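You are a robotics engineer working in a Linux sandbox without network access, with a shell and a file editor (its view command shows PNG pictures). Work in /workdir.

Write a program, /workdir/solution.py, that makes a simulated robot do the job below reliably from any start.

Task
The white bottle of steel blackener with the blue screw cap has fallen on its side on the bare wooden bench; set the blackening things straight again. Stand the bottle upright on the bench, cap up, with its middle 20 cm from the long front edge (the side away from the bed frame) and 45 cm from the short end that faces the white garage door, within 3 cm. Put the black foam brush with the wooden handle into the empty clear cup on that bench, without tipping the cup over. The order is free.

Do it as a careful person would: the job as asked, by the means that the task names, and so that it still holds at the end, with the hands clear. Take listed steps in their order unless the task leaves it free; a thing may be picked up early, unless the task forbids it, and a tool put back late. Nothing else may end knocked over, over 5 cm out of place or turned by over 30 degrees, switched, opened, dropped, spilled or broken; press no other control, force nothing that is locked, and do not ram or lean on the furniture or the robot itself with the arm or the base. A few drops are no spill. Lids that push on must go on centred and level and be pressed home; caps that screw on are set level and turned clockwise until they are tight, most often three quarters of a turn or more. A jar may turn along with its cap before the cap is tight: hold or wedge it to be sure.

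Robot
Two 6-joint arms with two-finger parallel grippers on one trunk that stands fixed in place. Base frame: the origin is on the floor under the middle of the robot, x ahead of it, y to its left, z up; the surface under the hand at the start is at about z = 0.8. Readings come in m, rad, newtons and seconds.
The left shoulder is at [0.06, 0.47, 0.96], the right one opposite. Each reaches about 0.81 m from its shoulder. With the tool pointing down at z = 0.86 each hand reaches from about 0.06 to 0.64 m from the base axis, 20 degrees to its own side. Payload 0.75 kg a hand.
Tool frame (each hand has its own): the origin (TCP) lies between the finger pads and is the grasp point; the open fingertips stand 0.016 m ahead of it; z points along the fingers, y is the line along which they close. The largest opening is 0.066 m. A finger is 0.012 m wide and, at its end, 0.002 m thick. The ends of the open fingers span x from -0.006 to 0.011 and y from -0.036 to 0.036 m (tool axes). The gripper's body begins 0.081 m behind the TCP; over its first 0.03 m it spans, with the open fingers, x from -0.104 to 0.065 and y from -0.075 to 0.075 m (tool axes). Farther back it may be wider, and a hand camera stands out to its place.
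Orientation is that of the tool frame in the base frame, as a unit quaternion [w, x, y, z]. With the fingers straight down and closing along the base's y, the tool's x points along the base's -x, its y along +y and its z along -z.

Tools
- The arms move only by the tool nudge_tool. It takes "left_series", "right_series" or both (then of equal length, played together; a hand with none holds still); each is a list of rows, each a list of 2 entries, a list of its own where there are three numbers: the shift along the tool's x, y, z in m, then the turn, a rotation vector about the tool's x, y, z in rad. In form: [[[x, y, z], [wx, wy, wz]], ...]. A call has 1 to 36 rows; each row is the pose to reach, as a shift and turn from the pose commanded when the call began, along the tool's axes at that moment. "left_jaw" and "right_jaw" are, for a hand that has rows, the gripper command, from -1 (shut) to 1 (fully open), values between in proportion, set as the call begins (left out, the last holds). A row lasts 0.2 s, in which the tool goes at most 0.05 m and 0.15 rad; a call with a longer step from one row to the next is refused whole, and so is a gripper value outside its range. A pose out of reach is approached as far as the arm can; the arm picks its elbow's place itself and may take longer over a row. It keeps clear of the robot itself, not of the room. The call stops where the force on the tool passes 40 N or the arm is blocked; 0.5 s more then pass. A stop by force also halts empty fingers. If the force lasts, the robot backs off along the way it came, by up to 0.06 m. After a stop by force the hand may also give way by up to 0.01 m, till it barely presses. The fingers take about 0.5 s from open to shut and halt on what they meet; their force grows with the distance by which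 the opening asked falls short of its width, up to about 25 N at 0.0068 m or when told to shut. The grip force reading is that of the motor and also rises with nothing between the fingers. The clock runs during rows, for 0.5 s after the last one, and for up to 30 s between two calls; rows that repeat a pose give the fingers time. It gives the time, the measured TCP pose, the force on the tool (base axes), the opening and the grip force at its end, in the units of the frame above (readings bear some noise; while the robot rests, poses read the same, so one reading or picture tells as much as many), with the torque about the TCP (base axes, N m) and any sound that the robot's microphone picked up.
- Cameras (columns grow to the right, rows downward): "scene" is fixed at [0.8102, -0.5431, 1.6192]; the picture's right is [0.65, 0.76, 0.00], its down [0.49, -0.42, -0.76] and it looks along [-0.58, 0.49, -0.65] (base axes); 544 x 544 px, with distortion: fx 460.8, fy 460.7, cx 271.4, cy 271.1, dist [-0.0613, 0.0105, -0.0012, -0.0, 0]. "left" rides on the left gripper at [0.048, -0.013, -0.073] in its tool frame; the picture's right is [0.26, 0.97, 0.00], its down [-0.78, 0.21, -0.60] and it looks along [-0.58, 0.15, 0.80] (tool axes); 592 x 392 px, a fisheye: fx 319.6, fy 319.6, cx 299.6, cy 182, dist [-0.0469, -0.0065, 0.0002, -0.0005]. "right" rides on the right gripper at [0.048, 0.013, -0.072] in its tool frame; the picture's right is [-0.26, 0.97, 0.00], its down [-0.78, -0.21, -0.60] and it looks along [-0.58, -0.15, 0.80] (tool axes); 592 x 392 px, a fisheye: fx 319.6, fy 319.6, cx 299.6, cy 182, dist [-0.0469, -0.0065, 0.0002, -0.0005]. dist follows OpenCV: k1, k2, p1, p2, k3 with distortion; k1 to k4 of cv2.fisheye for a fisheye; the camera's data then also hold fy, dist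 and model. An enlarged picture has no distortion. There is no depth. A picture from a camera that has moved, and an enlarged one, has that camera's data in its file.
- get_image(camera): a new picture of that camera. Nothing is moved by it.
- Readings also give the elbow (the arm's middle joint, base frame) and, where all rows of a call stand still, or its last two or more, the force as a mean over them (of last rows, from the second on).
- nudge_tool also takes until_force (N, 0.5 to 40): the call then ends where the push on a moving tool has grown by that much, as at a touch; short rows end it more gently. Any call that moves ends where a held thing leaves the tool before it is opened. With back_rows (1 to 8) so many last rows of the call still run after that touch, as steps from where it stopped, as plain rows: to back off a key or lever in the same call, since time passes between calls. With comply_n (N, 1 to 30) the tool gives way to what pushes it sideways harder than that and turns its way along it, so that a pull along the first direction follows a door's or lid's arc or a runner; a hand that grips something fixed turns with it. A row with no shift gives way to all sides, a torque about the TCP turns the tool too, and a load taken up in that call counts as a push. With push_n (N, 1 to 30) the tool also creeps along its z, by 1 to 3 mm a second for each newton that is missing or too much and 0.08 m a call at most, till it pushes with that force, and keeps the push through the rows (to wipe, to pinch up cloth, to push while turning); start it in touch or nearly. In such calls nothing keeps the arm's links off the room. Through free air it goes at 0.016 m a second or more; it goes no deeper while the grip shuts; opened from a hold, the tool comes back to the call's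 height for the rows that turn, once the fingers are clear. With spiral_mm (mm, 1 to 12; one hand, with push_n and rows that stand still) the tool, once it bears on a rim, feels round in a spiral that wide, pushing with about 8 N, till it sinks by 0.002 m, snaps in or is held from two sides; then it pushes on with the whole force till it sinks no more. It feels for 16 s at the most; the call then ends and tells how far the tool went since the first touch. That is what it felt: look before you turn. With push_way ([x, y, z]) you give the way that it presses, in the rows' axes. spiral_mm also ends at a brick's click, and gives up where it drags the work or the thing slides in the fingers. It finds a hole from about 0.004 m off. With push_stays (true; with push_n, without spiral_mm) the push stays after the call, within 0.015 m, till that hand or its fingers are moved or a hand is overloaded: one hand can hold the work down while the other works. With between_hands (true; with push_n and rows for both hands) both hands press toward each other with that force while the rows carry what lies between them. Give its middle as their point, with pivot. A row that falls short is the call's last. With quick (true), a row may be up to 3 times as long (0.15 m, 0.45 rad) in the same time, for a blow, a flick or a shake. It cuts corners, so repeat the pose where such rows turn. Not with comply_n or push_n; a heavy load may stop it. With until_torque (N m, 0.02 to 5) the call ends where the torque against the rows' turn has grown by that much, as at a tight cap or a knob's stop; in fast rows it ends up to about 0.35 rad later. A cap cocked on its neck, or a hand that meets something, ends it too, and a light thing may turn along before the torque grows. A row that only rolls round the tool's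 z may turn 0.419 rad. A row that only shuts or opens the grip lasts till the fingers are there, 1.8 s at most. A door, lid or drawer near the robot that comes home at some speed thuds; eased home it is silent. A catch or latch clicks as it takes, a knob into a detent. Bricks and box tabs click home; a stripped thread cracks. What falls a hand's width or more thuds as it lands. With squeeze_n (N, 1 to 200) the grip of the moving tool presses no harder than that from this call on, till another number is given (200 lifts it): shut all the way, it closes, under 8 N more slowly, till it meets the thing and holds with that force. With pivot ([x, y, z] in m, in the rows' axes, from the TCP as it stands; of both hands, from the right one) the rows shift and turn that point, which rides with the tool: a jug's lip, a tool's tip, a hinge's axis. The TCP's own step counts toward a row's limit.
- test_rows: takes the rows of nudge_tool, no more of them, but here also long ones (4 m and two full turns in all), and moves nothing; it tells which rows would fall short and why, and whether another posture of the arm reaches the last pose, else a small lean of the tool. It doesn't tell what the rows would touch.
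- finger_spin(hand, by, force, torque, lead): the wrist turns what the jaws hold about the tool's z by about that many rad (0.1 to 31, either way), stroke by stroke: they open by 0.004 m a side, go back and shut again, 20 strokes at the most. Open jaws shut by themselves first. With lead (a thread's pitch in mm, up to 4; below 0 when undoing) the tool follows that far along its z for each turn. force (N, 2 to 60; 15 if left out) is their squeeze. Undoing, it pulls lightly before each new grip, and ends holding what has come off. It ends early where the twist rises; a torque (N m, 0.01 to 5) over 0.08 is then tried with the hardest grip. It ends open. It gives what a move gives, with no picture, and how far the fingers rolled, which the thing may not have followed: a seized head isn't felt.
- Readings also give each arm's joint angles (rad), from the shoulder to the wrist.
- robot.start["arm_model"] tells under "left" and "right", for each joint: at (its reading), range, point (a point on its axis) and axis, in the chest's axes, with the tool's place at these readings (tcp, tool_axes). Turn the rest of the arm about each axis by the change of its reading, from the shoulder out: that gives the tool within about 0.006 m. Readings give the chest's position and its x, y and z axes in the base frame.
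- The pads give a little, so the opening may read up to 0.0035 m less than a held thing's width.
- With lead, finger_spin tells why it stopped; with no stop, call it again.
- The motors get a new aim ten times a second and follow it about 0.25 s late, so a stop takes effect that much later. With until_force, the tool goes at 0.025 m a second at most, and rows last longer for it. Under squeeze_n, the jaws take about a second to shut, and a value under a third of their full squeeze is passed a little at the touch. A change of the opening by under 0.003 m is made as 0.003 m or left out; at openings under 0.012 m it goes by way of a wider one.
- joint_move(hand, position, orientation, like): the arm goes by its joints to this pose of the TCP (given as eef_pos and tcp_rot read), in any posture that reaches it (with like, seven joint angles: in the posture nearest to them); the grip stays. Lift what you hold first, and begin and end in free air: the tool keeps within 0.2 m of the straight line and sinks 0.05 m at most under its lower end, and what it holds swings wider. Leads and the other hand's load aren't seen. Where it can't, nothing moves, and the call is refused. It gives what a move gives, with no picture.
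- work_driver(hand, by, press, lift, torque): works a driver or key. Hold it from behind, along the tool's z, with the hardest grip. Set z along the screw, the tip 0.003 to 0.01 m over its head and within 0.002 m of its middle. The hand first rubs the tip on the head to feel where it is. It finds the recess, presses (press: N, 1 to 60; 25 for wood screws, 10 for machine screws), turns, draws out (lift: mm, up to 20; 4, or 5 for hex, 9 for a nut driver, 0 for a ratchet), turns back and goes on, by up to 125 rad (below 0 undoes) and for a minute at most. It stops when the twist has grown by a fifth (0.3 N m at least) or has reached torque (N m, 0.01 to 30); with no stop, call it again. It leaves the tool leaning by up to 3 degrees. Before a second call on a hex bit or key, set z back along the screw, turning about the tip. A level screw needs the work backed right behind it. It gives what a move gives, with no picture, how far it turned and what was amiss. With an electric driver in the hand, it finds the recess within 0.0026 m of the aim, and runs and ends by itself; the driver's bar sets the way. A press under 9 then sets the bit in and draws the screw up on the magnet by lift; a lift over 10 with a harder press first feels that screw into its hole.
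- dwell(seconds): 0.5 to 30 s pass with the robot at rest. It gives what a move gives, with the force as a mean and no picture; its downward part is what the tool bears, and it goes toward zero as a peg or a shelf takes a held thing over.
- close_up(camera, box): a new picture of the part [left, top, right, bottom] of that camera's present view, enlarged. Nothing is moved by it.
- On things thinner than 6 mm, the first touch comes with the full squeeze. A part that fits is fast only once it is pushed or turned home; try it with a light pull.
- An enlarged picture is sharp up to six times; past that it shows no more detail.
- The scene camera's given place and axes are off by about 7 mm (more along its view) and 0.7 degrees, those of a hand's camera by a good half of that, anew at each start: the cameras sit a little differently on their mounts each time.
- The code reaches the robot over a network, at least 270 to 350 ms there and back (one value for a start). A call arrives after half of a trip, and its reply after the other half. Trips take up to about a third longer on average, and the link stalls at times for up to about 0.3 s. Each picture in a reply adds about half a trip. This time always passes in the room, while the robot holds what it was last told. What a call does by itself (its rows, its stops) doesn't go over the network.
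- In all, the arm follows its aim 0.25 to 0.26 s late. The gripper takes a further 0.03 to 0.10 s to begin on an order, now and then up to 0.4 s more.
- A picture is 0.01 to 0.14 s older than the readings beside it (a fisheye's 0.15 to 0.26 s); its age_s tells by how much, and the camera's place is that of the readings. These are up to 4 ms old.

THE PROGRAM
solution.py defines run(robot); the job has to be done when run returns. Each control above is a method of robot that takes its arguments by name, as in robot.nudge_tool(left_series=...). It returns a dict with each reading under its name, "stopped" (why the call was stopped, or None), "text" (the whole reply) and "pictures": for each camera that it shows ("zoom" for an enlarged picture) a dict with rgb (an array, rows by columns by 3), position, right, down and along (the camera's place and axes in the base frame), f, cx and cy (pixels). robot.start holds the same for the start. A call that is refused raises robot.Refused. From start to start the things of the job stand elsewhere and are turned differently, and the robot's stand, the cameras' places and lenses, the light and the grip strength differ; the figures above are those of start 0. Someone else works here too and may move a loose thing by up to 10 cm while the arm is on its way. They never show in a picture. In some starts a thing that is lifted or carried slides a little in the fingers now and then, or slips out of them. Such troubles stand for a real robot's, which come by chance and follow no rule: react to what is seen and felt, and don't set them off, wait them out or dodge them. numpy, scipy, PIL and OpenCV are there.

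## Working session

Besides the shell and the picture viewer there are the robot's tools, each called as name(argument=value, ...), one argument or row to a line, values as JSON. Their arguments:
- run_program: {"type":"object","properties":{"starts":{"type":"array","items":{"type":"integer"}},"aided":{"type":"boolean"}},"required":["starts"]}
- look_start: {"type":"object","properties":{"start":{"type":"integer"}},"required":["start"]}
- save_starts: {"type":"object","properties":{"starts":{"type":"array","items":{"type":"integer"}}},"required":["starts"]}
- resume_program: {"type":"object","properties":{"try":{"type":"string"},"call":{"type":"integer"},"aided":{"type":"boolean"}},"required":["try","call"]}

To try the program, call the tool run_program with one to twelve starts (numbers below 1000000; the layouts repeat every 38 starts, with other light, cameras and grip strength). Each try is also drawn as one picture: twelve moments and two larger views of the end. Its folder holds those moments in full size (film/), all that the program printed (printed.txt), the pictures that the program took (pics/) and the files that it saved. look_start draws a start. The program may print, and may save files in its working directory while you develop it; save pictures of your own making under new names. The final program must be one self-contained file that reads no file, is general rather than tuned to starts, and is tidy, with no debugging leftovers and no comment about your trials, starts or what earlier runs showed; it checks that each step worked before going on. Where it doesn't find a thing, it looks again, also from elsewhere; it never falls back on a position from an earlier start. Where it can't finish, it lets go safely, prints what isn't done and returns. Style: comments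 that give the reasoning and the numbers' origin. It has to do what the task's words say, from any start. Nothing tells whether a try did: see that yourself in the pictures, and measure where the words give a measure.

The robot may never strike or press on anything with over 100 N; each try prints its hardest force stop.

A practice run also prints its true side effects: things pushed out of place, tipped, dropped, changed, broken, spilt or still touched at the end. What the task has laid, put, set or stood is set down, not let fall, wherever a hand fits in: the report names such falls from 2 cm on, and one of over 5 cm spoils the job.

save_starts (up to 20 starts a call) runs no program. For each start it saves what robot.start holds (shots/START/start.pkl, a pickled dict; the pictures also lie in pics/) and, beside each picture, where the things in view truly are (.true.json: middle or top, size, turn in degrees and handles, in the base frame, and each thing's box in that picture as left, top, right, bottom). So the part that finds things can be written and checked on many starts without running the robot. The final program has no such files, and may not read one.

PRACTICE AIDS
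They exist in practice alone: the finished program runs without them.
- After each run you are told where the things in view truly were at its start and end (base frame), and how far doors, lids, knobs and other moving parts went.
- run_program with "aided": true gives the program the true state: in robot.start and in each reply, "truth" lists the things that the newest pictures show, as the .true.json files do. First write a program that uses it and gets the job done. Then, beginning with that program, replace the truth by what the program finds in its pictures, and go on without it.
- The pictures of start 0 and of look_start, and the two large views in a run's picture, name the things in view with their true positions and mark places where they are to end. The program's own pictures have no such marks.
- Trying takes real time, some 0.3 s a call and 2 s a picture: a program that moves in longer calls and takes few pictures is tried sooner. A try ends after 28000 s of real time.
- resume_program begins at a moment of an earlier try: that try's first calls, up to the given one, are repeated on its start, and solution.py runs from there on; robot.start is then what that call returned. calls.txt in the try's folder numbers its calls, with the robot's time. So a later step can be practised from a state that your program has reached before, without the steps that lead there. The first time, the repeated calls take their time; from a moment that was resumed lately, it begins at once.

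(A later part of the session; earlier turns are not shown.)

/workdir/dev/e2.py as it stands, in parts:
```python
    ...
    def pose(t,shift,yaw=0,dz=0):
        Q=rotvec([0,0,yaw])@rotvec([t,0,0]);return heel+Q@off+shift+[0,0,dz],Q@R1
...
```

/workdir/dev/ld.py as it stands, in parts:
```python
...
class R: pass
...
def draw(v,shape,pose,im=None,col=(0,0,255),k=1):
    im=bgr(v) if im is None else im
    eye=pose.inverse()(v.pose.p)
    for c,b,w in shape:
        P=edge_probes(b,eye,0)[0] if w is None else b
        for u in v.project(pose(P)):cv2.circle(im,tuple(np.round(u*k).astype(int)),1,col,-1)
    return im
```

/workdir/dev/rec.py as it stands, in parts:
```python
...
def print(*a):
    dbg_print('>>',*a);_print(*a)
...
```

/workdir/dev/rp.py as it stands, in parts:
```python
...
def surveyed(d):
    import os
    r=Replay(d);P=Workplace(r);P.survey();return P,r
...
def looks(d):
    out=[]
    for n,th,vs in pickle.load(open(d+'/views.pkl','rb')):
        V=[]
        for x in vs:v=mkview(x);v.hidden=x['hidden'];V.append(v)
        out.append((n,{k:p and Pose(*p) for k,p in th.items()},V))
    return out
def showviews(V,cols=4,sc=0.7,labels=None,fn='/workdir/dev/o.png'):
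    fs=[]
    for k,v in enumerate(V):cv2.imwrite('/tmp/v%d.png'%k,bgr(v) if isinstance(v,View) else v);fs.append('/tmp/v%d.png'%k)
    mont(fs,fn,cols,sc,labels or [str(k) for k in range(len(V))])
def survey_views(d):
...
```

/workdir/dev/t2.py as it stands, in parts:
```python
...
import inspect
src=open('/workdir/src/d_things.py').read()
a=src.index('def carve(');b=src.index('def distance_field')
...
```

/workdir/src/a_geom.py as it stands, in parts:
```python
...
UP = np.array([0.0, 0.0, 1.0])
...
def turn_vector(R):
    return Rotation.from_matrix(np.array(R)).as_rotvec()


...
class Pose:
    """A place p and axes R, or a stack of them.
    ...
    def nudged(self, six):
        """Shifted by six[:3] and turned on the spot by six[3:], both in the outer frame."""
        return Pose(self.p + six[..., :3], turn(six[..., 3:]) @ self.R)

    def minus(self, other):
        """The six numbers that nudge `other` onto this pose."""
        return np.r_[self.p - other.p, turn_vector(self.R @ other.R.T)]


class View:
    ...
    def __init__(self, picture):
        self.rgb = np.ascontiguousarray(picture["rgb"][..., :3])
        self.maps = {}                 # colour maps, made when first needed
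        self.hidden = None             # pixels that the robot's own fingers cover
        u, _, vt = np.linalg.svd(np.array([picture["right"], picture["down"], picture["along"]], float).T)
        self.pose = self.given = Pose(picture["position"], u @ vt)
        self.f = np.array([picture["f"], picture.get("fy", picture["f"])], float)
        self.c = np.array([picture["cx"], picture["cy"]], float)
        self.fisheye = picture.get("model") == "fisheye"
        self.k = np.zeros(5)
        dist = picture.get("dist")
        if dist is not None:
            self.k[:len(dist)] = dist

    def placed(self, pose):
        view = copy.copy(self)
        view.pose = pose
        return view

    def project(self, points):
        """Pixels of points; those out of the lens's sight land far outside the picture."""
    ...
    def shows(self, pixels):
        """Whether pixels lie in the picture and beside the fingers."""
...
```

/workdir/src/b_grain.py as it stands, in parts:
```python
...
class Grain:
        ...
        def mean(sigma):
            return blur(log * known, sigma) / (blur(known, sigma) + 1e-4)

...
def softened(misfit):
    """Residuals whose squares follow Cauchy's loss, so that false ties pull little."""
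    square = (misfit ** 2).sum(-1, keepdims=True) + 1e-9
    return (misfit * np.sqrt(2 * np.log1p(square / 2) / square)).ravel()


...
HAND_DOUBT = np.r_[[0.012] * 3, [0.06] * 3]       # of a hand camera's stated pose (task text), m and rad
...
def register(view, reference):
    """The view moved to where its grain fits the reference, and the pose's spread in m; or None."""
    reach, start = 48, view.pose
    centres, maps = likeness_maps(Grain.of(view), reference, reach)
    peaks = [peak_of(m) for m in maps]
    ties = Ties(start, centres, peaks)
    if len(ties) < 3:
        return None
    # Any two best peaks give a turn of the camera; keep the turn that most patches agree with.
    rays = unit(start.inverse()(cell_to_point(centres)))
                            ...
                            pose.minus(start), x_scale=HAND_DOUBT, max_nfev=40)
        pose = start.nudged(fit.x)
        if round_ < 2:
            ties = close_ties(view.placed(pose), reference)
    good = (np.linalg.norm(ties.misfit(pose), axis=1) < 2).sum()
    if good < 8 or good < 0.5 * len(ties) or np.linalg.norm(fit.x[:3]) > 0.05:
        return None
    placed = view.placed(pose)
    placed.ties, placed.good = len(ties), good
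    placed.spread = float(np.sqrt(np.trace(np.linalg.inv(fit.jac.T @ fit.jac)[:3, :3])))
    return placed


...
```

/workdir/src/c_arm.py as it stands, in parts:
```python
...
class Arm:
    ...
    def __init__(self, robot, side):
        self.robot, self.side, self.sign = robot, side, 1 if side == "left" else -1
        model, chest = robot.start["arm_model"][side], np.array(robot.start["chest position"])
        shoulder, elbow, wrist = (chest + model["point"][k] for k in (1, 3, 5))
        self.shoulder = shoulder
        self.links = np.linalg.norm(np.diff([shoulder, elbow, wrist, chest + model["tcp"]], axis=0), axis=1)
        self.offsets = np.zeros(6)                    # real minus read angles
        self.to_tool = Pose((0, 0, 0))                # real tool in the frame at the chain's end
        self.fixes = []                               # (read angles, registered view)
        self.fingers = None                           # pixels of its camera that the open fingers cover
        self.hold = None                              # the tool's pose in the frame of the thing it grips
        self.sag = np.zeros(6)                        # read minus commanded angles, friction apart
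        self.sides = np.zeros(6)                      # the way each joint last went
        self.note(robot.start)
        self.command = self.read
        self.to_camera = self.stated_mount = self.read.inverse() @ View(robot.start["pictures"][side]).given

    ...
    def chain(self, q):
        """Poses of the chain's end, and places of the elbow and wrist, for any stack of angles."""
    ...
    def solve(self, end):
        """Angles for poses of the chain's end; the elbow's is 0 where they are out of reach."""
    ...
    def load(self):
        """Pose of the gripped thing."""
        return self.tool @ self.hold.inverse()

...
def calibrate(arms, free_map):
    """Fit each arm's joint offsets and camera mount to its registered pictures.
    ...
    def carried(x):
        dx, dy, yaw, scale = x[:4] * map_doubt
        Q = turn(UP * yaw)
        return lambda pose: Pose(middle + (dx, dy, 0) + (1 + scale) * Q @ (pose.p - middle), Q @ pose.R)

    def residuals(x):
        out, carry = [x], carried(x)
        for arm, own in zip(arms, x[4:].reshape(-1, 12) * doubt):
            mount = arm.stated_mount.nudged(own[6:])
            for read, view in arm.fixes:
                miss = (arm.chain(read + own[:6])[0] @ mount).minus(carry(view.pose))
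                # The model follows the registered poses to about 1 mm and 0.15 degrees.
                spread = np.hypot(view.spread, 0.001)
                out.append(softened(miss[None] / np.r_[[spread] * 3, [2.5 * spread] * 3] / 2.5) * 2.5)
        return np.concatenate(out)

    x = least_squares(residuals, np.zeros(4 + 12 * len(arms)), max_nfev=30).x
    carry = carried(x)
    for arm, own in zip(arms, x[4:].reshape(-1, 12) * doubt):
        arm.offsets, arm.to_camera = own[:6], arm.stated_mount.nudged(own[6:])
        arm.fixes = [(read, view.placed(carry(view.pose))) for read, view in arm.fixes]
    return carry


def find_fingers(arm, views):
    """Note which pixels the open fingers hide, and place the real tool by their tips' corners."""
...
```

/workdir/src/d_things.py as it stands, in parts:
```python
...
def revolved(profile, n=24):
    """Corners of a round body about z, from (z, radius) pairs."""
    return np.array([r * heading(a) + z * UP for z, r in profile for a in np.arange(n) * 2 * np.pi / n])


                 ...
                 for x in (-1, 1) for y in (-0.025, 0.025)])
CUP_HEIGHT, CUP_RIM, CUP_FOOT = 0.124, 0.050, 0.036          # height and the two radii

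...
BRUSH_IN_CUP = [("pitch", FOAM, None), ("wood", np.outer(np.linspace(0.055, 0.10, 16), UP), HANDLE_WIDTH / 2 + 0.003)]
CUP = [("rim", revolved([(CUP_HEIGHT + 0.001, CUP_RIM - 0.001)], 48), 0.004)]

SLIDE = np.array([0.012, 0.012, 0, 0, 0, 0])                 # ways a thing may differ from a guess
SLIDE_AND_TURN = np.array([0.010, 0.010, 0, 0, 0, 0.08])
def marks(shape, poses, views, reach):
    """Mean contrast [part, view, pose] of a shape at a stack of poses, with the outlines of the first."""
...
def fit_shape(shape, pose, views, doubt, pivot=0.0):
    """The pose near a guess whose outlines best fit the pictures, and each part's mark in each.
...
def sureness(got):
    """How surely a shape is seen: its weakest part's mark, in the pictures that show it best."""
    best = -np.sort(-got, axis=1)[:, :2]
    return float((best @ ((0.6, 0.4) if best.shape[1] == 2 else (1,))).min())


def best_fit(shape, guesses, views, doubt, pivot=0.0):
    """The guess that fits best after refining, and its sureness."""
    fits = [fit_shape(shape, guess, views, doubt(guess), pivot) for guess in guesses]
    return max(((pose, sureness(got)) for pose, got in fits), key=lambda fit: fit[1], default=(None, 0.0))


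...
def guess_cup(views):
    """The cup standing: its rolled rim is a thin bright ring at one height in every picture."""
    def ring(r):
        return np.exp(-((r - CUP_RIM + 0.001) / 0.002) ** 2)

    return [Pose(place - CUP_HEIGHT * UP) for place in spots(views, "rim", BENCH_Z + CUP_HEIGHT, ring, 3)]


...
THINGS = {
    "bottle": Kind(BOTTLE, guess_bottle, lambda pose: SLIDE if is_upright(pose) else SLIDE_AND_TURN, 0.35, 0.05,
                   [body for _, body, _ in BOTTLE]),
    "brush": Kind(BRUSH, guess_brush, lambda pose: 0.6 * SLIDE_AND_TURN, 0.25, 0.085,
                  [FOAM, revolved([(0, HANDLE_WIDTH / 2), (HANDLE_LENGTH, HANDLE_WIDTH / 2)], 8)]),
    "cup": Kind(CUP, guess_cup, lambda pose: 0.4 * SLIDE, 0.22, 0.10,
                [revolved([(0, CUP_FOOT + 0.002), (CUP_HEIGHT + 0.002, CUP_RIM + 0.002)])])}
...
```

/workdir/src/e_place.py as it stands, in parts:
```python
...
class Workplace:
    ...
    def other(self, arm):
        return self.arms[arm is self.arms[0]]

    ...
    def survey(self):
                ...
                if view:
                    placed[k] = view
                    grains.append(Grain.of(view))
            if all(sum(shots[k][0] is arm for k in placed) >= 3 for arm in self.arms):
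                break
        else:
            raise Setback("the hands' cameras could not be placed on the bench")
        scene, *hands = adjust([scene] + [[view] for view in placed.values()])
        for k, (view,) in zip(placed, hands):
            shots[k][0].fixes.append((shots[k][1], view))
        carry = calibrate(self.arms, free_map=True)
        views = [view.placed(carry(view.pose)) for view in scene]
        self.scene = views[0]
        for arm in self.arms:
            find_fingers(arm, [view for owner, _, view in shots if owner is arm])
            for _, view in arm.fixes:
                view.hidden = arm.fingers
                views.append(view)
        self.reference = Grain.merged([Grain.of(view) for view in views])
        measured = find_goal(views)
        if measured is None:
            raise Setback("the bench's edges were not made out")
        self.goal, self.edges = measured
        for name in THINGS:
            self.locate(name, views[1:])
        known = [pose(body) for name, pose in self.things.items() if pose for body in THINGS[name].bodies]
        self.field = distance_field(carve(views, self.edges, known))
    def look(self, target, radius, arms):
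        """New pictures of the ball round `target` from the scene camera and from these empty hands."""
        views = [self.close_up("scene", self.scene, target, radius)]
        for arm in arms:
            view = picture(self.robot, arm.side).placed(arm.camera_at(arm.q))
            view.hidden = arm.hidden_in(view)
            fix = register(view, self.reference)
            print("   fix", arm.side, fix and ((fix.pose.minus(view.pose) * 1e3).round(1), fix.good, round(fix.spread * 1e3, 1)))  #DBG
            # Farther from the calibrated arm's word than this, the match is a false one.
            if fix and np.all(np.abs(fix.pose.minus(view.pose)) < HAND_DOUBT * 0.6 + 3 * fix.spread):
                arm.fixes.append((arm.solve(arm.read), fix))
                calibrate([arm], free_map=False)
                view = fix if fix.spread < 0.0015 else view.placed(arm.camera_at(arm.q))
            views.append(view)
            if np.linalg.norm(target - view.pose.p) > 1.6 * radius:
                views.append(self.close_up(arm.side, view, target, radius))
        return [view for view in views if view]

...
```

```bash
cd /workdir && grep -E "fix (left|right)|goal" runs/014_start10/dbg.txt | cut -c1-150 | head -60; for d in runs/013_* runs/014_*; do echo $d; grep -E " fix (left|right)" $d/dbg.txt | python -c "
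import sys,re,numpy as np
v=[]
for l in sys.stdin:
    m=re.search(r'array\(\[(.*?)\]\).*?int64\((\d+)\), ([\d.]+)',l)
    if m: v.append([float(x) for x in m.group(1).split(',')]+[float(m.group(2)),float(m.group(3))])
    else: v.append([np.nan]*8)
v=np.array(v);np.set_printoptions(precision=1,suppress=True)
if len(v):print('  n',len(v),'none',np.isnan(v[:,0]).sum(),'rms',np.sqrt(np.nanmean(v[:,:6]**2,0)),'max',np.nanmax(abs(v[:,:6]),0))
"; done
```

```text
[18] goal [0.502 0.263 0.8  ]
[23]    fix left (array([ 5.6, -0.6, -1.5,  4.5,  9.2,  4.3]), np.int64(95), 0.6)
[24]    fix right (array([ 2. ,  1.6,  0.9,  1.7,  2. , -1.6]), np.int64(222), 0.4)
[30]    fix left (array([ 1.1,  0.1, -1.2, -1. , -3.5,  6.2]), np.int64(126), 0.3)
[33]    fix left (array([ 0.3, -1.1,  1.7,  7.5, -2.5,  3.1]), np.int64(105), 0.4)
[37]    fix left (array([ 1.9, -1.5,  1.8,  6.7, -3.5, -1.3]), np.int64(92), 0.5)
[40]    fix left (array([ 1.2, -0.6,  0.1, -1.6, -3.5, -1.1]), np.int64(68), 0.6)
[43]    fix left (array([ 1.3, -1. ,  1. ,  7.4, -1.8, -2.1]), np.int64(51), 0.7)
[46]    fix left (array([-1.9, -1.8, -2.4, 10.7, 18.8,  9.8]), np.int64(36), 1.1)
[56]    fix left (array([ 0.1, -0.2,  0.6,  8.8,  5. ,  1.4]), np.int64(223), 0.3)
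[57]    fix right (array([ 0.2,  1.6,  0.6,  0.3,  0.9, -6. ]), np.int64(157), 0.4)
[63]    fix left (array([-0.6, -0.9, -0.4, -1.1, -3. ,  4.8]), np.int64(124), 0.4)
[66]    fix left (array([-1. ,  0.7,  0.7, -3.2, -4.8,  4.9]), np.int64(65), 0.6)
[70]    fix left (array([-2.9,  0.8, -1.6, -9. , -1.9,  9.5]), np.int64(74), 0.6)
[73]    fix left (array([ 0.3, -2.9, -1.9,  6.3, 16.8,  0.4]), np.int64(56), 0.6)
[76]    fix left (array([-1. , -2.9, -1.9,  9.5, 16.5,  3.9]), np.int64(42), 0.9)
[79]    fix left (array([-2.8, -3.4, -2.2,  9.3, 15.1,  7.5]), np.int64(30), 1.3)
[83]    fix right (array([-1.2, -1.3,  3.7,  1.2,  5.1,  5.5]), np.int64(160), 0.5)
[87]    fix right (array([-0.6, -1. ,  4.1,  1.6,  4.8,  3.2]), np.int64(159), 0.4)
[96]    fix left (array([-0.2,  0.7, -0.6,  5.3, -0.1,  5.2]), np.int64(182), 0.5)
[97]    fix right (array([ 1.8,  2. , -1.2, -0. ,  6.2, -2.5]), np.int64(152), 0.4)
[102]    fix left (array([ 3.2, -5. , -0.9,  2.8,  0.6,  3.8]), np.int64(99), 0.5)
[103]    fix right (array([-0.8, -1.6, -0.6,  0.2,  6.1,  5. ]), np.int64(131), 0.4)
[108]    fix right (array([-0.6, -1.2, -1.9, -1. , -0.4, -1.7]), np.int64(112), 0.3)
[111]    fix right (array([-1.3, -0.7, -2.1,  1.4, -0.2, -1.4]), np.int64(84), 0.5)
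[115]    fix right (array([-1. , -0.2, -1.9, -1.7,  4.3, -4.5]), np.int64(122), 0.4)
[118]    fix right (array([-0.5, -0.1, -0.8, -1.6,  3.5, -1.7]), np.int64(104), 0.4)
[121]    fix right (array([-0.5, -0.8, -2.1,  2.1, -1.3, -0.1]), np.int64(86), 0.5)
[124]    fix right (array([-0.1, -1.3, -3. ,  5. , -5.3,  2.7]), np.int64(59), 0.8)
[131]    fix left (array([  1. ,   1.9,  11.7, -11.4, -12.1,   2.6]), np.int64(183), 0.5)
[135]    fix left (array([  1.5,   1.7,  12.8, -11.3, -11.1,   2.5]), np.int64(184), 0.5)
[139]    fix left (array([  1.1,   1.8,  13.2, -12. , -12.3,   2.5]), np.int64(196), 0.5)
[144]    fix left (array([  1.1,   2. ,  13.7, -12.9, -12.9,   2.3]), np.int64(183), 0.5)
[149]    fix left (array([  1.1,   1.8,  14.4, -12.9, -13. ,   2.7]), np.int64(191), 0.5)
[154]    fix left (array([  0.8,   2.4,  14.5, -14.4, -13.9,   2.4]), np.int64(179), 0.5)
[169]    fix left (array([ 2.6, -5.2,  0.1, -0.1, -0.7, -0.1]), np.int64(91), 0.5)
[171]    fix right (array([-1.3,  0.7,  2.5,  0.6, -4.1,  2.5]), np.int64(150), 0.4)
[177]    fix right (array([-3.3, -2.4,  0.3, -2.4, -2.4,  2.1]), np.int64(94), 0.8)
[180]    fix right (array([-1.9, -2.5, -1.5, -6. ,  0.4,  1.7]), np.int64(66), 0.7)
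[184]    fix right (array([-1.8, -2.5, -1.7, -4.9, -0.8,  0.8]), np.int64(93), 0.6)
[187]    fix right (array([-1.8, -2. , -0.9, -1.9, -3.6,  0.7]), np.int64(74), 0.8)
[190]    fix right (array([-1.7, -1.9, -2.7, -7.3,  1.5,  2.6]), np.int64(81), 0.7)
[193]    fix right (array([-1.3, -1.7, -1.7, -3.7,  2. ,  2.6]), np.int64(73), 0.9)
[199]    fix left (array([ 1.1,  2. ,  7.9,  0.4, -7.5,  8.9]), np.int64(187), 0.5)
[211]    fix left (array([ 2.9,  0.7, -2.2,  0.5,  3.3,  6.5]), np.int64(112), 0.6)
[212]    fix right (array([-0.7,  2. ,  2.8,  1.3, -6.8,  3.3]), np.int64(121), 0.6)
[218]    fix left (array([-1.5, -0.7,  1.2,  7.8, -0.9, -0.3]), np.int64(163), 0.5)
[219]    fix right (array([ 1.7,  1.8,  1.1, -1.4, -0.2,  1.9]), np.int64(221), 0.5)
[225]    fix left (array([ 2.6, -4.3, -0.3,  4.7,  1. ,  3.6]), np.int64(149), 0.4)
[226]    fix right (array([-0.6,  1.8,  0.3, -1.1,  1.7,  4.2]), np.int64(115), 0.6)
runs/013_start2
  n 28 none 0 rms [1.9 1.8 2.6 6.  7.5 6.4] max [ 4.   3.9  5.5 14.6 17.5 18.4]
runs/013_start3
  n 106 none 0 rms [1.4 1.1 1.7 3.1 4.8 3.6] max [ 7.6  4.5  7.2 15.1 23.8 23.9]
runs/013_start4
  n 40 none 0 rms [1.6 1.1 2.  4.6 7.4 5.6] max [ 4.3  2.8  6.  19.2 24.9 21.6]
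runs/013_start5
  n 28 none 0 rms [ 3.6  2.6  5.4  9.5 17.4 16.2] max [10.6  5.7 16.2 24.1 64.  50.2]
runs/013_start6
  n 26 none 0 rms [1.5 1.  2.4 4.5 3.8 4.3] max [ 4.2  2.8  6.5 11.8  8.3 15.2]
runs/013_start7
  n 71 none 1 rms [1.5 1.1 1.3 4.4 5.6 3.3] max [ 6.4  5.   4.5 27.  22.4 16.9]
runs/014_start10
  n 49 none 0 rms [1.7 2.  5.1 6.3 7.3 4. ] max [ 5.6  5.2 14.5 14.4 18.8  9.8]
runs/014_start11
  n 52 none 0 rms [ 1.9  1.4  1.9  8.6 13.7 14.4] max [10.   3.9  6.9 44.5 82.7 89.3]
runs/014_start12
  n 31 none 0 rms [1.3 1.4 1.6 3.4 4.6 3.4] max [ 2.7  3.1  5.3  8.6 17.   6.7]
runs/014_start13
  n 71 none 0 rms [ 2.1  2.2  1.9  6.5 11.9  7.6] max [14.8 14.2 11.4 45.9 96.3 43. ]
runs/014_start3
  n 67 none 0 rms [1.4 1.2 1.2 2.9 4.  4. ] max [ 5.9  3.7  3.7  8.9 16.6 15.5]
runs/014_start7
  n 16 none 0 rms [ 2.1  2.9  1.8 10.2 13.9  7.1] max [ 4.9  6.7  3.7 24.  25.9 13.7]
runs/014_start8
  n 36 none 0 rms [1.3 1.7 1.5 4.8 4.7 3.3] max [ 4.4  5.1  4.3 13.8 21.4 11.6]
runs/014_start9
  n 22 none 0 rms [0.9 1.1 1.9 4.5 6.6 4.2] max [ 2.1  3.8  4.6 12.3 20.6  9.8]
```

```bash
cd /workdir && for d in runs/012_* runs/013_* runs/014_*; do grep -E " fix (left|right)" $d/dbg.txt | python -c "
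import sys,re,numpy as np
for l in sys.stdin:
    m=re.search(r'array\(\[(.*?)\]\).*?int64\((\d+)\), ([\d.]+)',l)
    if m:
        v=np.array([float(x) for x in m.group(1).split(',')])
        if abs(v[:3]).max()>7 or abs(v[3:]).max()>26 or float(m.group(3))>1.5: print('$d'[5:],l.split()[0],l.split()[2],v,m.group(2),m.group(3))
    else: print('$d'[5:],l.strip())
"; done
```

```text
013_start2 [89] right [ 0.7 -1.6 -0.9  4.4  7.3 -4.6] 27 2.0
013_start3 [45] left [ -7.6  -2.   -5.8 -13.   17.3  23.9] 42 1.0
013_start3 [143] left [ 0.8 -4.3  2.3 -8.8 -4.3  3.8] 51 1.6
013_start3 [238] left [ -6.    4.5   7.2 -15.1 -23.8   5.2] 196 0.6
013_start4 [80] right [  4.3   1.1   1.  -19.2  24.9 -12.9] 20 2.7
013_start4 [99] right [ -1.8  -0.3  -0.9   3.4 -11.5  -6. ] 30 1.7
013_start4 [108] right [  0.8   0.4   0.3  -2.8   3.8 -10.5] 8 5.4
013_start4 [144] right [ 0.7 -2.  -0.1  1.1  4.  -4.9] 13 2.5
013_start5 [30] left [-6.8  3.7 -4.3 -9.  16.3 33.9] 54 0.9
013_start5 [37] left [ -7.    2.6  -3.4 -17.3   8.2  33. ] 53 0.9
013_start5 [40] left [-10.6  -0.3  -3.9 -19.6   3.9  50.2] 46 1.1
013_start5 [43] left [-6.3 -2.3 -2.3 -8.4 14.8 30.7] 36 1.4
013_start5 [86] right [ -2.5   3.1  12.7 -22.1  50.  -21.6] 40 1.2
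013_start5 [89] right [ -5.4   3.5  16.2 -24.1  64.  -25.3] 33 1.6
013_start5 [95] left [ -2.5  -2.2   9.8  -3.8 -13.2   0.4] 145 0.7
013_start5 [100] left [ -3.   -2.3  11.1  -3.7 -15.2   0.5] 157 0.7
013_start7 [41] left [-2.7 -5.  -0.9 27.  22.4 -6.1] 32 1.1
013_start7 [44] left [-3.1  0.4 -0.6 -4.  -3.3  7.7] 34 1.6
013_start7 [109] right [-0.9 -0.1 -0.2 -0.  -1.6  0.4] 21 1.6
013_start7 [159] right [ 0.8 -0.9  1.5  5.5 -0.1 -5. ] 11 3.4
013_start7 [179]    fix right None
013_start7 [203] right [ 1.   0.6  0.4 -1.5  4.3 -1.3] 17 1.7
014_start10 [131] left [  1.    1.9  11.7 -11.4 -12.1   2.6] 183 0.5
014_start10 [135] left [  1.5   1.7  12.8 -11.3 -11.1   2.5] 184 0.5
014_start10 [139] left [  1.1   1.8  13.2 -12.  -12.3   2.5] 196 0.5
014_start10 [144] left [  1.1   2.   13.7 -12.9 -12.9   2.3] 183 0.5
014_start10 [149] left [  1.1   1.8  14.4 -12.9 -13.    2.7] 191 0.5
014_start10 [154] left [  0.8   2.4  14.5 -14.4 -13.9   2.4] 179 0.5
014_start10 [199] left [ 1.1  2.   7.9  0.4 -7.5  8.9] 187 0.5
014_start11 [149] right [ 0.1 -1.4 -2.1  0.8 -3.9 -8.4] 24 2.6
014_start11 [152] right [ 0.5 -1.3 -1.6  4.5 -3.2 -7.4] 10 4.6
014_start11 [180] right [ 1.  -2.4  0.4  6.8 -7.   3.5] 32 1.7
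014_start11 [183] right [ -1.9   1.    1.   44.5  -8.  -89.3] 18 4.0
014_start11 [186] right [-10.    2.7  -2.1 -27.9 -82.7 -23.9] 14 4.4
014_start12 [101] right [ 0.5  0.2  1.5  5.  -8.4 -6.6] 42 2.0
014_start13 [119] right [ 1.8 -0.6 -2.  -5.1  3.  -8.5] 43 1.8
014_start13 [151] right [ 3.  -3.  -3.4 -9.4 13.1 -8. ] 37 2.3
014_start13 [180] right [ 14.8  14.2  11.4  21.3   7.8 -43. ] 15 6.5
014_start13 [183] right [ -4.8  -6.8  -6.9 -45.9  96.3  41.5] 13 2.9
014_start3 [44] left [-2.6 -2.8 -0.6  0.3 -2.1  1.3] 34 1.8
014_start3 [243] right [ -1.7  -1.7  -0.6   1.9 -16.6  -2. ] 39 1.7
014_start7 [44] left [-3.4  0.8 -1.2 -5.7 -0.5 10.9] 34 1.7
014_start8 [128] right [ 0.  -0.7 -0.6 -3.8 -2.6  0.1] 25 2.0
```

```bash
cd /workdir && cp -r src src_v1 && python - <<'EOF'
import re
def sub(fn,a,b):
    s=open(fn).read();assert s.count(a)==1,(fn,a,s.count(a));open(fn,'w').write(s.replace(a,b))
sub('src/a_geom.py','''        return np.r_[self.p - other.p, turn_vector(self.R @ other.R.T)]''',
'''        return np.concatenate([self.p - other.p, turn_vector(self.R @ np.swapaxes(other.R, -1, -2))], -1)''')
sub('src/a_geom.py','''        self.hidden = None             # pixels that the robot's own fingers cover
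''','''        self.hidden = None             # pixels that the robot's own fingers cover
        self.spread = None             # m; how well the wood's grain has fixed the camera's place
''')
sub('src/b_grain.py','''    placed.ties, placed.good = len(ties), good
''','''    placed.good = good  #DBG
''')
sub('src/b_grain.py','''"""The view moved to where its grain fits the reference, and the pose's spread in m; or None."""''',
'''"""The view moved to where its grain fits the reference, or None if it fits nowhere."""''')
sub('src/c_arm.py','''        self.fixes = []                               # (read angles, registered view)''',
'''        self.fixes = []                               # (read angles, camera's pose by the grain, its spread)''')
sub('src/c_arm.py','''        return lambda pose: Pose(middle + (dx, dy, 0) + (1 + scale) * Q @ (pose.p - middle), Q @ pose.R)

    def residuals(x):
        out, carry = [x], carried(x)
        for arm, own in zip(arms, x[4:].reshape(-1, 12) * doubt):
            mount = arm.stated_mount.nudged(own[6:])
            for read, view in arm.fixes:
                miss = (arm.chain(read + own[:6])[0] @ mount).minus(carry(view.pose))
                # The model follows the registered poses to about 1 mm and 0.15 degrees.
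                spread = np.hypot(view.spread, 0.001)
                out.append(softened(miss[None] / np.r_[[spread] * 3, [2.5 * spread] * 3] / 2.5) * 2.5)
        return np.concatenate(out)
''','''        return lambda pose: Pose(middle + (dx, dy, 0) + (1 + scale) * (pose.p - middle) @ Q.T, Q @ pose.R)

    def residuals(x):
        out, carry = [x], carried(x)
        for arm, own in zip(arms, x[4:].reshape(-1, 12) * doubt):
            reads, poses, spreads = zip(*arm.fixes)
            seen = carry(Pose([pose.p for pose in poses], [pose.R for pose in poses]))
            miss = (arm.chain(np.array(reads) + own[:6])[0] @ arm.stated_mount.nudged(own[6:])).minus(seen)
            # The model follows the registered poses to about 1 mm and 0.15 degrees.
            usual = np.outer(np.hypot(spreads, 0.001), [1, 1, 1, 2.5, 2.5, 2.5])
            out.append(softened(miss / usual / 2.5) * 2.5)
        return np.concatenate(out)
''')
sub('src/c_arm.py','''        arm.fixes = [(read, view.placed(carry(view.pose))) for read, view in arm.fixes]''',
'''        arm.fixes = [(read, carry(pose), spread) for read, pose, spread in arm.fixes]''')
sub('src/e_place.py','''        for k, (view,) in zip(placed, hands):
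            shots[k][0].fixes.append((shots[k][1], view))
        carry = calibrate(self.arms, free_map=True)
        views = [view.placed(carry(view.pose)) for view in scene]
        self.scene = views[0]
        for arm in self.arms:
            find_fingers(arm, [view for owner, _, view in shots if owner is arm])
            for _, view in arm.fixes:
                view.hidden = arm.fingers
                views.append(view)
        self.reference''','''        hands = [(*shots[k][:2], view) for k, (view,) in zip(placed, hands)]
        for arm, read, view in hands:
            arm.fixes.append((read, view.pose, view.spread))
        carry = calibrate(self.arms, free_map=True)
        for arm in self.arms:
            find_fingers(arm, [view for owner, _, view in shots if owner is arm])
        for arm, _, view in hands:
            view.hidden = arm.fingers
        views = [view.placed(carry(view.pose)) for view in scene + [view for _, _, view in hands]]
        self.scene = views[0]
        self.reference''')
sub('src/e_place.py','''            # Farther from the calibrated arm's word than this, the match is a false one.
            if fix and np.all(np.abs(fix.pose.minus(view.pose)) < HAND_DOUBT * 0.6 + 3 * fix.spread):
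                arm.fixes.append((arm.solve(arm.read), fix))''','''            # A spread under 0.9 mm takes about a hundred patches, which don't agree by chance.
            # A weaker match counts only if it is near the calibrated arm's word.
            if fix and (fix.spread < 0.0009 or all(abs(fix.pose.minus(view.pose)) < 0.6 * HAND_DOUBT + 3 * fix.spread)):
                arm.fixes.append((arm.solve(arm.read), fix.pose, fix.spread))''')
EOF
cat > dev/t_s10.py <<'EOF'
exec(open('/workdir/dev/rp.py').read())
d='runs/014_start10';t=time.time();P,r=surveyed(d);print('t',time.time()-t)
for n,th,V in looks(d):
    if n in(132,136,140,145,150,155):
        h=[v for v in V if v.fisheye][0];fix=register(h,P.reference)
        W=[v if v is V[0] else v.placed(fix.pose) for v in V]
        out=[]
        for U in(V,W):
            out.append(best_fit(CUP,guess_cup(U),U,THINGS['cup'].doubt,0.1))
        print(n,[(p.p,round(s,2)) for p,s in out],fix.spread)
EOF
python dev/t_s10.py
```

```text
   bottle sure 0.78 (array([0.523, 0.204, 0.835]), array([ 0.01, -1.  ,  0.  ]))
   brush sure 0.75 (array([ 0.322, -0.344,  0.808]), array([0.52, 0.85, 0.  ]))
   cup sure 0.33 (array([ 0.544, -0.176,  0.8  ]), array([0., 0., 1.]))
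t 26.835246086120605
132 [(array([ 0.526, -0.169,  0.8  ]), 0.88), (array([ 0.536, -0.181,  0.8  ]), 0.4)] 0.000548729941333928
136 [(array([ 0.525, -0.168,  0.8  ]), 0.84), (array([ 0.537, -0.18 ,  0.8  ]), 0.39)] 0.0005327168187595905
140 [(array([ 0.525, -0.169,  0.8  ]), 0.85), (array([ 0.537, -0.18 ,  0.8  ]), 0.38)] 0.0004930480159716186
145 [(array([ 0.524, -0.168,  0.8  ]), 0.81), (array([ 0.536, -0.181,  0.8  ]), 0.41)] 0.0005372494674979339
150 [(array([ 0.524, -0.168,  0.8  ]), 0.82), (array([ 0.536, -0.181,  0.8  ]), 0.4)] 0.0004943841398511814
155 [(array([ 0.523, -0.168,  0.8  ]), 0.79), (array([ 0.536, -0.181,  0.8  ]), 0.4)] 0.0005273230636388172
```

```bash
cd /workdir && cat > dev/t_s10.py <<'EOF'
exec(open('/workdir/dev/rp.py').read())
d='runs/014_start10';t=time.time();P,r=surveyed(d);print('t',time.time()-t)
print('scene shift',P.scene.pose.minus(P.scene.given))
for t in r.L[0][2]['truth']:print(t['name'],t.get('centre'))
ims=[]
for n,th,V in looks(d):
    if n in(132,):
        h=[v for v in V if v.fisheye][0];fix=register(h,P.reference)
        W=[v if v is V[0] else v.placed(fix.pose) for v in V]
        for U in(V,W):
            p,s=best_fit(CUP,guess_cup(U),U,THINGS['cup'].doubt,0.1)
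            print(marks(CUP,p[None],U,0.003).ravel())
            for v in (U[0],U[-1]):
                ims.append(draw(v,CUP,p))
                for z in (0.118,0.121,0.124,0.127,0.130):
                    sh=[("rim", revolved([(z + 0.001, CUP_RIM - 0.001)], 48), 0.004)]
                    q,g=fit_shape(sh,p,[v],SLIDE*0.6,0.1);print('   ',z,q.p,g.ravel())
showviews(ims,2,1.0)
EOF
python dev/t_s10.py
```

```text
   bottle sure 0.78 (array([0.523, 0.204, 0.835]), array([ 0.01, -1.  ,  0.  ]))
   brush sure 0.75 (array([ 0.322, -0.344,  0.808]), array([0.52, 0.85, 0.  ]))
   cup sure 0.33 (array([ 0.544, -0.176,  0.8  ]), array([0., 0., 1.]))
t 36.633246660232544
scene shift [-0.004  0.017  0.001  0.007  0.007  0.007]
blackener bottle [0.523, 0.117, 0.835]
bare bench top None
foam brush [0.36, -0.272, 0.808]
mixing cup [0.535, -0.185, 0.862]
steel centre leg [0.515, -0.045, 0.9]
[-0.006  0.873  0.88 ]
    0.118 [ 0.543 -0.18   0.8  ] [0.402]
    0.121 [ 0.544 -0.178  0.8  ] [0.409]
    0.124 [ 0.546 -0.176  0.8  ] [0.422]
    0.127 [ 0.525 -0.168  0.8  ] [0.015]
    0.13 [ 0.549 -0.172  0.8  ] [0.41]
    0.118 [ 0.53  -0.173  0.8  ] [0.867]
    0.121 [ 0.526 -0.17   0.8  ] [0.891]
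    0.124 [ 0.525 -0.169  0.8  ] [0.883]
    0.127 [ 0.523 -0.168  0.8  ] [0.87]
    0.13 [ 0.521 -0.166  0.8  ] [0.812]
[0.038 0.374 0.411]
    0.118 [ 0.543 -0.18   0.8  ] [0.404]
    0.121 [ 0.545 -0.18   0.8  ] [0.408]
    0.124 [ 0.546 -0.177  0.8  ] [0.44]
    0.127 [ 0.548 -0.175  0.8  ] [0.451]
    0.13 [ 0.55  -0.171  0.8  ] [0.434]
    0.118 [ 0.539 -0.184  0.8  ] [0.36]
    0.121 [ 0.537 -0.182  0.8  ] [0.408]
    0.124 [ 0.535 -0.18   0.8  ] [0.433]
    0.127 [ 0.536 -0.177  0.8  ] [0.466]
    0.13 [ 0.535 -0.175  0.8  ] [0.636]
```

View /workdir/dev/o.png

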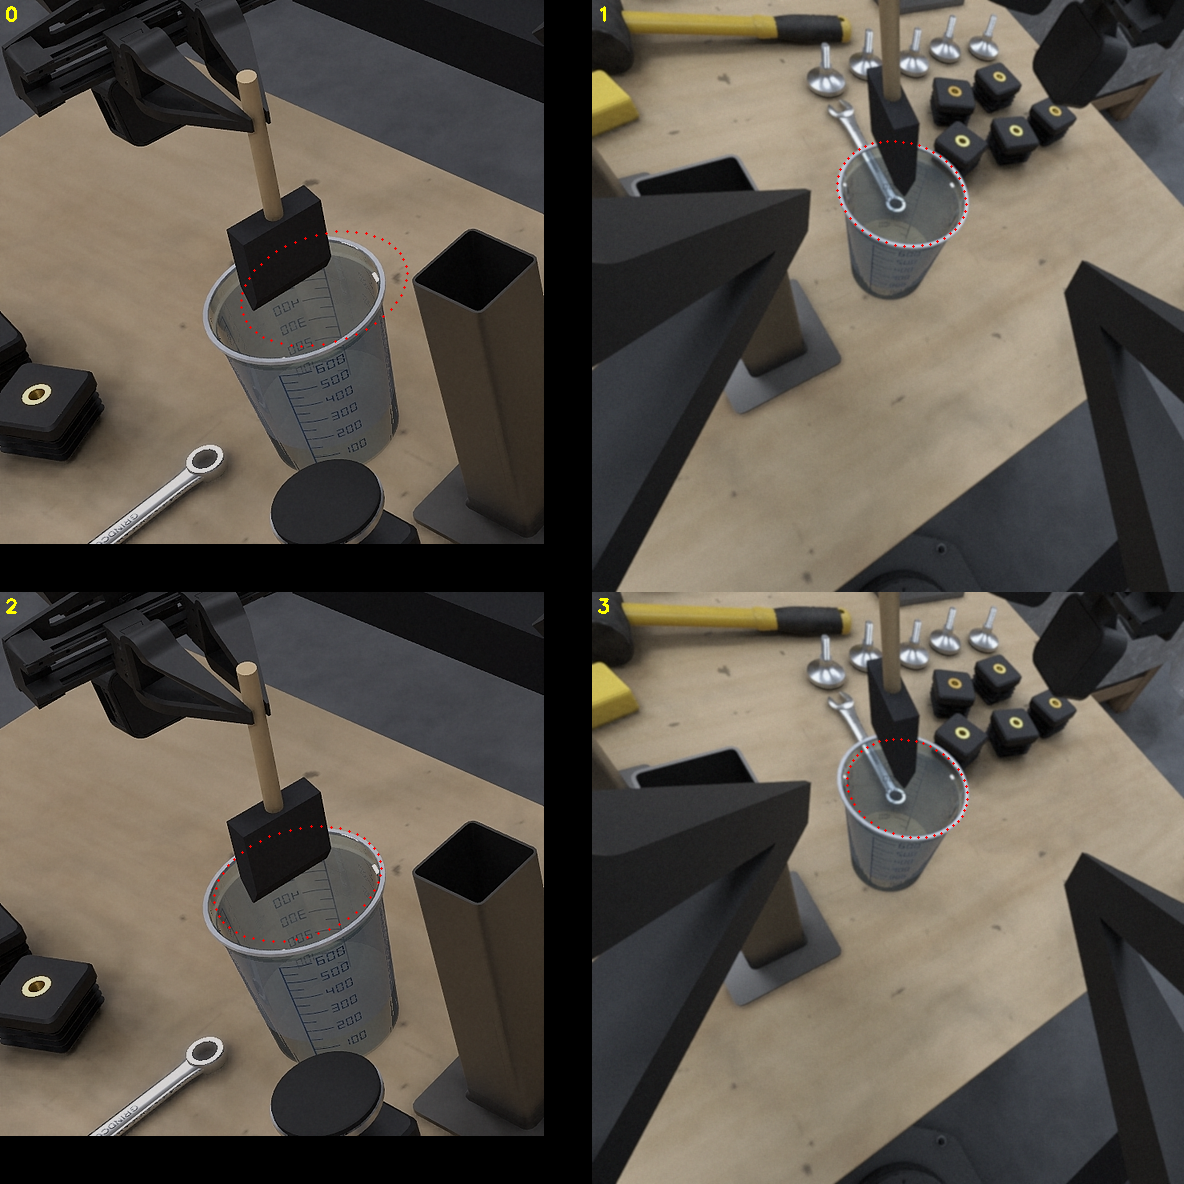

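```bash
cd /workdir && python - <<'EOF'
import json,glob
for n in range(0,38,3):
    T=json.load(open(glob.glob(f'shots/{n}/pics/*scene.true.json')[0]));T=T if isinstance(T,list) else T.get('things',T)
    print(n,[(t['name'][:6],t.get('size')) for t in T if t['name'] in('mixing cup','foam brush','blackener bottle')])
EOF
for d in runs/012_* runs/013_* runs/014_*; do echo $d $(grep "cup sure" $d/dbg.txt | grep -v "in the" | awk '{print $4}' | head -14); done
```

```text
0 [('blacke', [0.072, 0.072, 0.168]), ('foam b', [0.175, 0.05, 0.016]), ('mixing', [0.101, 0.098, 0.124])]
3 [('blacke', [0.072, 0.072, 0.168]), ('foam b', [0.175, 0.05, 0.016]), ('mixing', [0.101, 0.098, 0.124])]
6 [('blacke', [0.072, 0.072, 0.168]), ('foam b', [0.175, 0.05, 0.016]), ('mixing', [0.101, 0.098, 0.124])]
9 [('blacke', [0.072, 0.072, 0.168]), ('foam b', [0.175, 0.05, 0.016]), ('mixing', [0.101, 0.098, 0.124])]
12 [('blacke', [0.072, 0.072, 0.168]), ('foam b', [0.175, 0.05, 0.016]), ('mixing', [0.101, 0.098, 0.124])]
15 [('blacke', [0.072, 0.072, 0.168]), ('foam b', [0.175, 0.05, 0.016]), ('mixing', [0.101, 0.098, 0.124])]
18 [('blacke', [0.072, 0.072, 0.168]), ('foam b', [0.175, 0.05, 0.016]), ('mixing', [0.101, 0.098, 0.124])]
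21 [('blacke', [0.072, 0.072, 0.168]), ('foam b', [0.175, 0.05, 0.016]), ('mixing', [0.101, 0.098, 0.124])]
24 [('blacke', [0.072, 0.072, 0.168]), ('foam b', [0.175, 0.05, 0.016]), ('mixing', [0.101, 0.098, 0.124])]
27 [('blacke', [0.072, 0.072, 0.168]), ('foam b', [0.175, 0.05, 0.016]), ('mixing', [0.101, 0.098, 0.124])]
30 [('blacke', [0.072, 0.072, 0.168]), ('foam b', [0.175, 0.05, 0.016]), ('mixing', [0.101, 0.098, 0.124])]
33 [('blacke', [0.072, 0.072, 0.168]), ('foam b', [0.175, 0.05, 0.016]), ('mixing', [0.101, 0.098, 0.124])]
36 [('blacke', [0.072, 0.072, 0.168]), ('foam b', [0.175, 0.05, 0.016]), ('mixing', [0.101, 0.098, 0.124])]
runs/012_start0 0.44 0.43 0.47 0.29
runs/012_start1 0.51 0.37 0.48 0.46
runs/012_start2 0.39
runs/013_start2 0.36 0.34 0.39 0.36 0.30 0.37
runs/013_start3 0.39 0.48 0.53 0.51 0.31 0.31 0.44 0.31 0.46
runs/013_start4 0.44 0.46 0.37 0.49 0.39 0.41 0.49
runs/013_start5 0.37 0.47 0.85 0.88 0.44 0.43
runs/013_start6 0.58 0.43 0.42 0.44 0.55
runs/013_start7 0.53 0.53 0.42 0.31 0.41 0.43 0.39 0.36 0.44 0.41 0.41 0.50 0.37 0.51
runs/014_start10 0.33 0.38 0.88 0.84 0.85 0.81 0.82 0.79 0.68 0.41 0.29 0.41
runs/014_start11 0.34 0.58 0.47 0.37 0.32 0.55
runs/014_start12 0.44 0.36 0.37 0.41 0.41 0.42
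runs/014_start13 0.40 0.35 0.53 0.29 0.38 0.36 0.35 0.34 0.45 0.31
runs/014_start3 0.39 0.48 0.38 0.47 0.45 0.32 0.29 0.31 0.33 0.51
runs/014_start7 0.52
runs/014_start8 0.52 0.38 0.38 0.37 0.35 0.45
runs/014_start9 0.58 0.52
```

```bash
cd /workdir && cat > dev/t_rim.py <<'EOF'
exec(open('/workdir/dev/rp.py').read())
Rs=np.arange(0.048,0.0545,0.001);Zs=np.arange(0.119,0.131,0.002)
tot=np.zeros((len(Rs),len(Zs)));N=0
for d in ['runs/014_start%d'%i for i in(3,8,11,12,13)]+['runs/013_start%d'%i for i in(2,4,6)]:
    try:L=looks(d)
    except Exception as e:print(d,e);continue
    cand=[(n,th,V) for n,th,V in L if th['cup'] and len(V)>=3 and sum(v.shows(v.project(th['cup'](0.124*UP))) for v in V)>=3]
    for n,th,V in cand[:1]+cand[-1:]:
        S=np.zeros_like(tot)
        for i,r in enumerate(Rs):
            for j,z in enumerate(Zs):
                sh=[("rim", revolved([(z, r)], 48), 0.004)]
                q,g=fit_shape(sh,th['cup'],V,SLIDE*0.3,0.1);S[i,j]=sureness(g)
        i,j=np.unravel_index(S.argmax(),S.shape);print(d,n,Rs[i].round(3),Zs[j].round(3),S.max().round(2),flush=True);tot+=S;N+=1
    del L,cand
print(Zs);print(np.c_[Rs,tot/N])
EOF
python dev/t_rim.py
```

```text
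runs/014_start3 98 0.052 0.123 0.83
runs/014_start3 274 0.052 0.123 0.99
runs/014_start8 75 0.051 0.123 0.93
runs/014_start8 159 0.052 0.123 0.93
runs/014_start11 129 0.051 0.127 0.87
runs/014_start11 215 0.052 0.123 0.79
runs/014_start12 68 0.052 0.125 0.89
runs/014_start12 130 0.051 0.125 0.93
runs/014_start13 99 0.052 0.125 0.85
runs/014_start13 255 0.052 0.123 0.98
runs/013_start2 68 0.051 0.125 0.9
runs/013_start2 125 0.052 0.125 0.97
runs/013_start4 69 0.052 0.123 0.89
runs/013_start4 175 0.051 0.125 0.95
runs/013_start6 91 0.052 0.121 0.91
runs/013_start6 117 0.052 0.121 0.95
[0.119 0.121 0.123 0.125 0.127 0.129 0.131]
[[0.048 0.326 0.348 0.367 0.38  0.384 0.424 0.351]
 [0.049 0.344 0.385 0.407 0.454 0.506 0.561 0.527]
 [0.05  0.402 0.497 0.623 0.654 0.665 0.663 0.588]
 [0.051 0.616 0.729 0.858 0.879 0.749 0.646 0.606]
 [0.052 0.677 0.816 0.905 0.874 0.722 0.613 0.552]
 [0.053 0.665 0.774 0.877 0.769 0.588 0.458 0.41 ]
 [0.054 0.553 0.551 0.5   0.426 0.354 0.311 0.289]]
```

```bash
cd /workdir && python - <<'EOF'
def sub(fn,a,b):
    s=open(fn).read();assert s.count(a)==1,(fn,a,s.count(a));open(fn,'w').write(s.replace(a,b))
f='src/d_things.py'
sub(f,'0.124, 0.050, 0.036 ','0.124, 0.052, 0.036 ')
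sub(f,'[(CUP_HEIGHT + 0.001, CUP_RIM - 0.001)]','[(CUP_HEIGHT, CUP_RIM)]')
sub(f,'(r - CUP_RIM + 0.001)','(r - CUP_RIM)')
sub(f,'0.4 * SLIDE, 0.22, 0.10','0.4 * SLIDE, 0.3, 0.10')
EOF
cat > dev/t_dims.py <<'EOF'
exec(open('/workdir/dev/rp.py').read())
def bottle(p):
    return [("cap", revolved([(-0.008+p[0], 0.0165+p[1]), (0.008+p[2], 0.0165+p[1])]), None),
      ("white", revolved([(0.014+p[3], 0.016), (0.026+p[4], 0.029), (0.044, 0.0357+p[5]), (0.163+p[6], 0.0357+p[5])]), None)]
def brush(p):
    F=np.array([(x * t, y, z) for z, t in ((0.110+p[0], 0.008+p[1]), (0.160+p[2], 0.008+p[1]), (0.175+p[3], 0.002)) for x in (-1, 1) for y in (-0.025-p[4], 0.025+p[4])])
    return [("black",F,None),("dowel", np.outer(np.linspace(0.002, 0.106, 24), UP), 0.006+p[5])]
D=np.array([-.003,-.0015,0,.0015,.003])
sets={'bottle':[], 'brush':[]}
for d in ['runs/014_start%d'%i for i in(3,8,11,12)]+['runs/013_start%d'%i for i in(2,4,6)]:
    V=survey_views(d)[1:]
    for name in sets:
        k=THINGS[name];p,s=best_fit(k.shape,k.guesses(V),V,k.doubt,k.middle)
        g=marks(k.shape,p[None],V,0.003)[...,0].sum(0);sets[name].append((p,[V[j] for j in np.argsort(-g)[:4]]))
for name,mk,n in(('bottle',bottle,7),('brush',brush,6)):
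    for i in range(n):
        row=[]
        for dd in D:
            p=np.zeros(n);p[i]=dd;sh=mk(p)
            row.append(np.mean([marks(sh,fit_shape(sh,pose,V,SLIDE_AND_TURN*0.2,0.05)[0][None],V,0.0015).mean() for pose,V in sets[name]]))
        print(name,i,np.array(row),flush=True)
EOF
timeout 570 python dev/t_dims.py
```

```text
bottle 0 [0.393 0.434 0.476 0.508 0.532]
bottle 1 [0.418 0.469 0.476 0.41  0.327]
bottle 2 [0.489 0.501 0.476 0.452 0.407]
bottle 3 [0.479 0.48  0.476 0.477 0.467]
bottle 4 [0.466 0.474 0.476 0.479 0.472]
bottle 5 [0.391 0.429 0.476 0.485 0.405]
bottle 6 [0.477 0.487 0.476 0.464 0.455]
brush 0 [0.564 0.6   0.631 0.648 0.653]
brush 1 [0.657 0.655 0.631 0.594 0.556]
brush 2 [0.632 0.633 0.631 0.628 0.627]
brush 3 [0.653 0.648 0.631 0.599 0.578]
brush 4 [0.63  0.649 0.631 0.572 0.525]
brush 5 [0.573 0.657 0.631 0.585 0.632]
```

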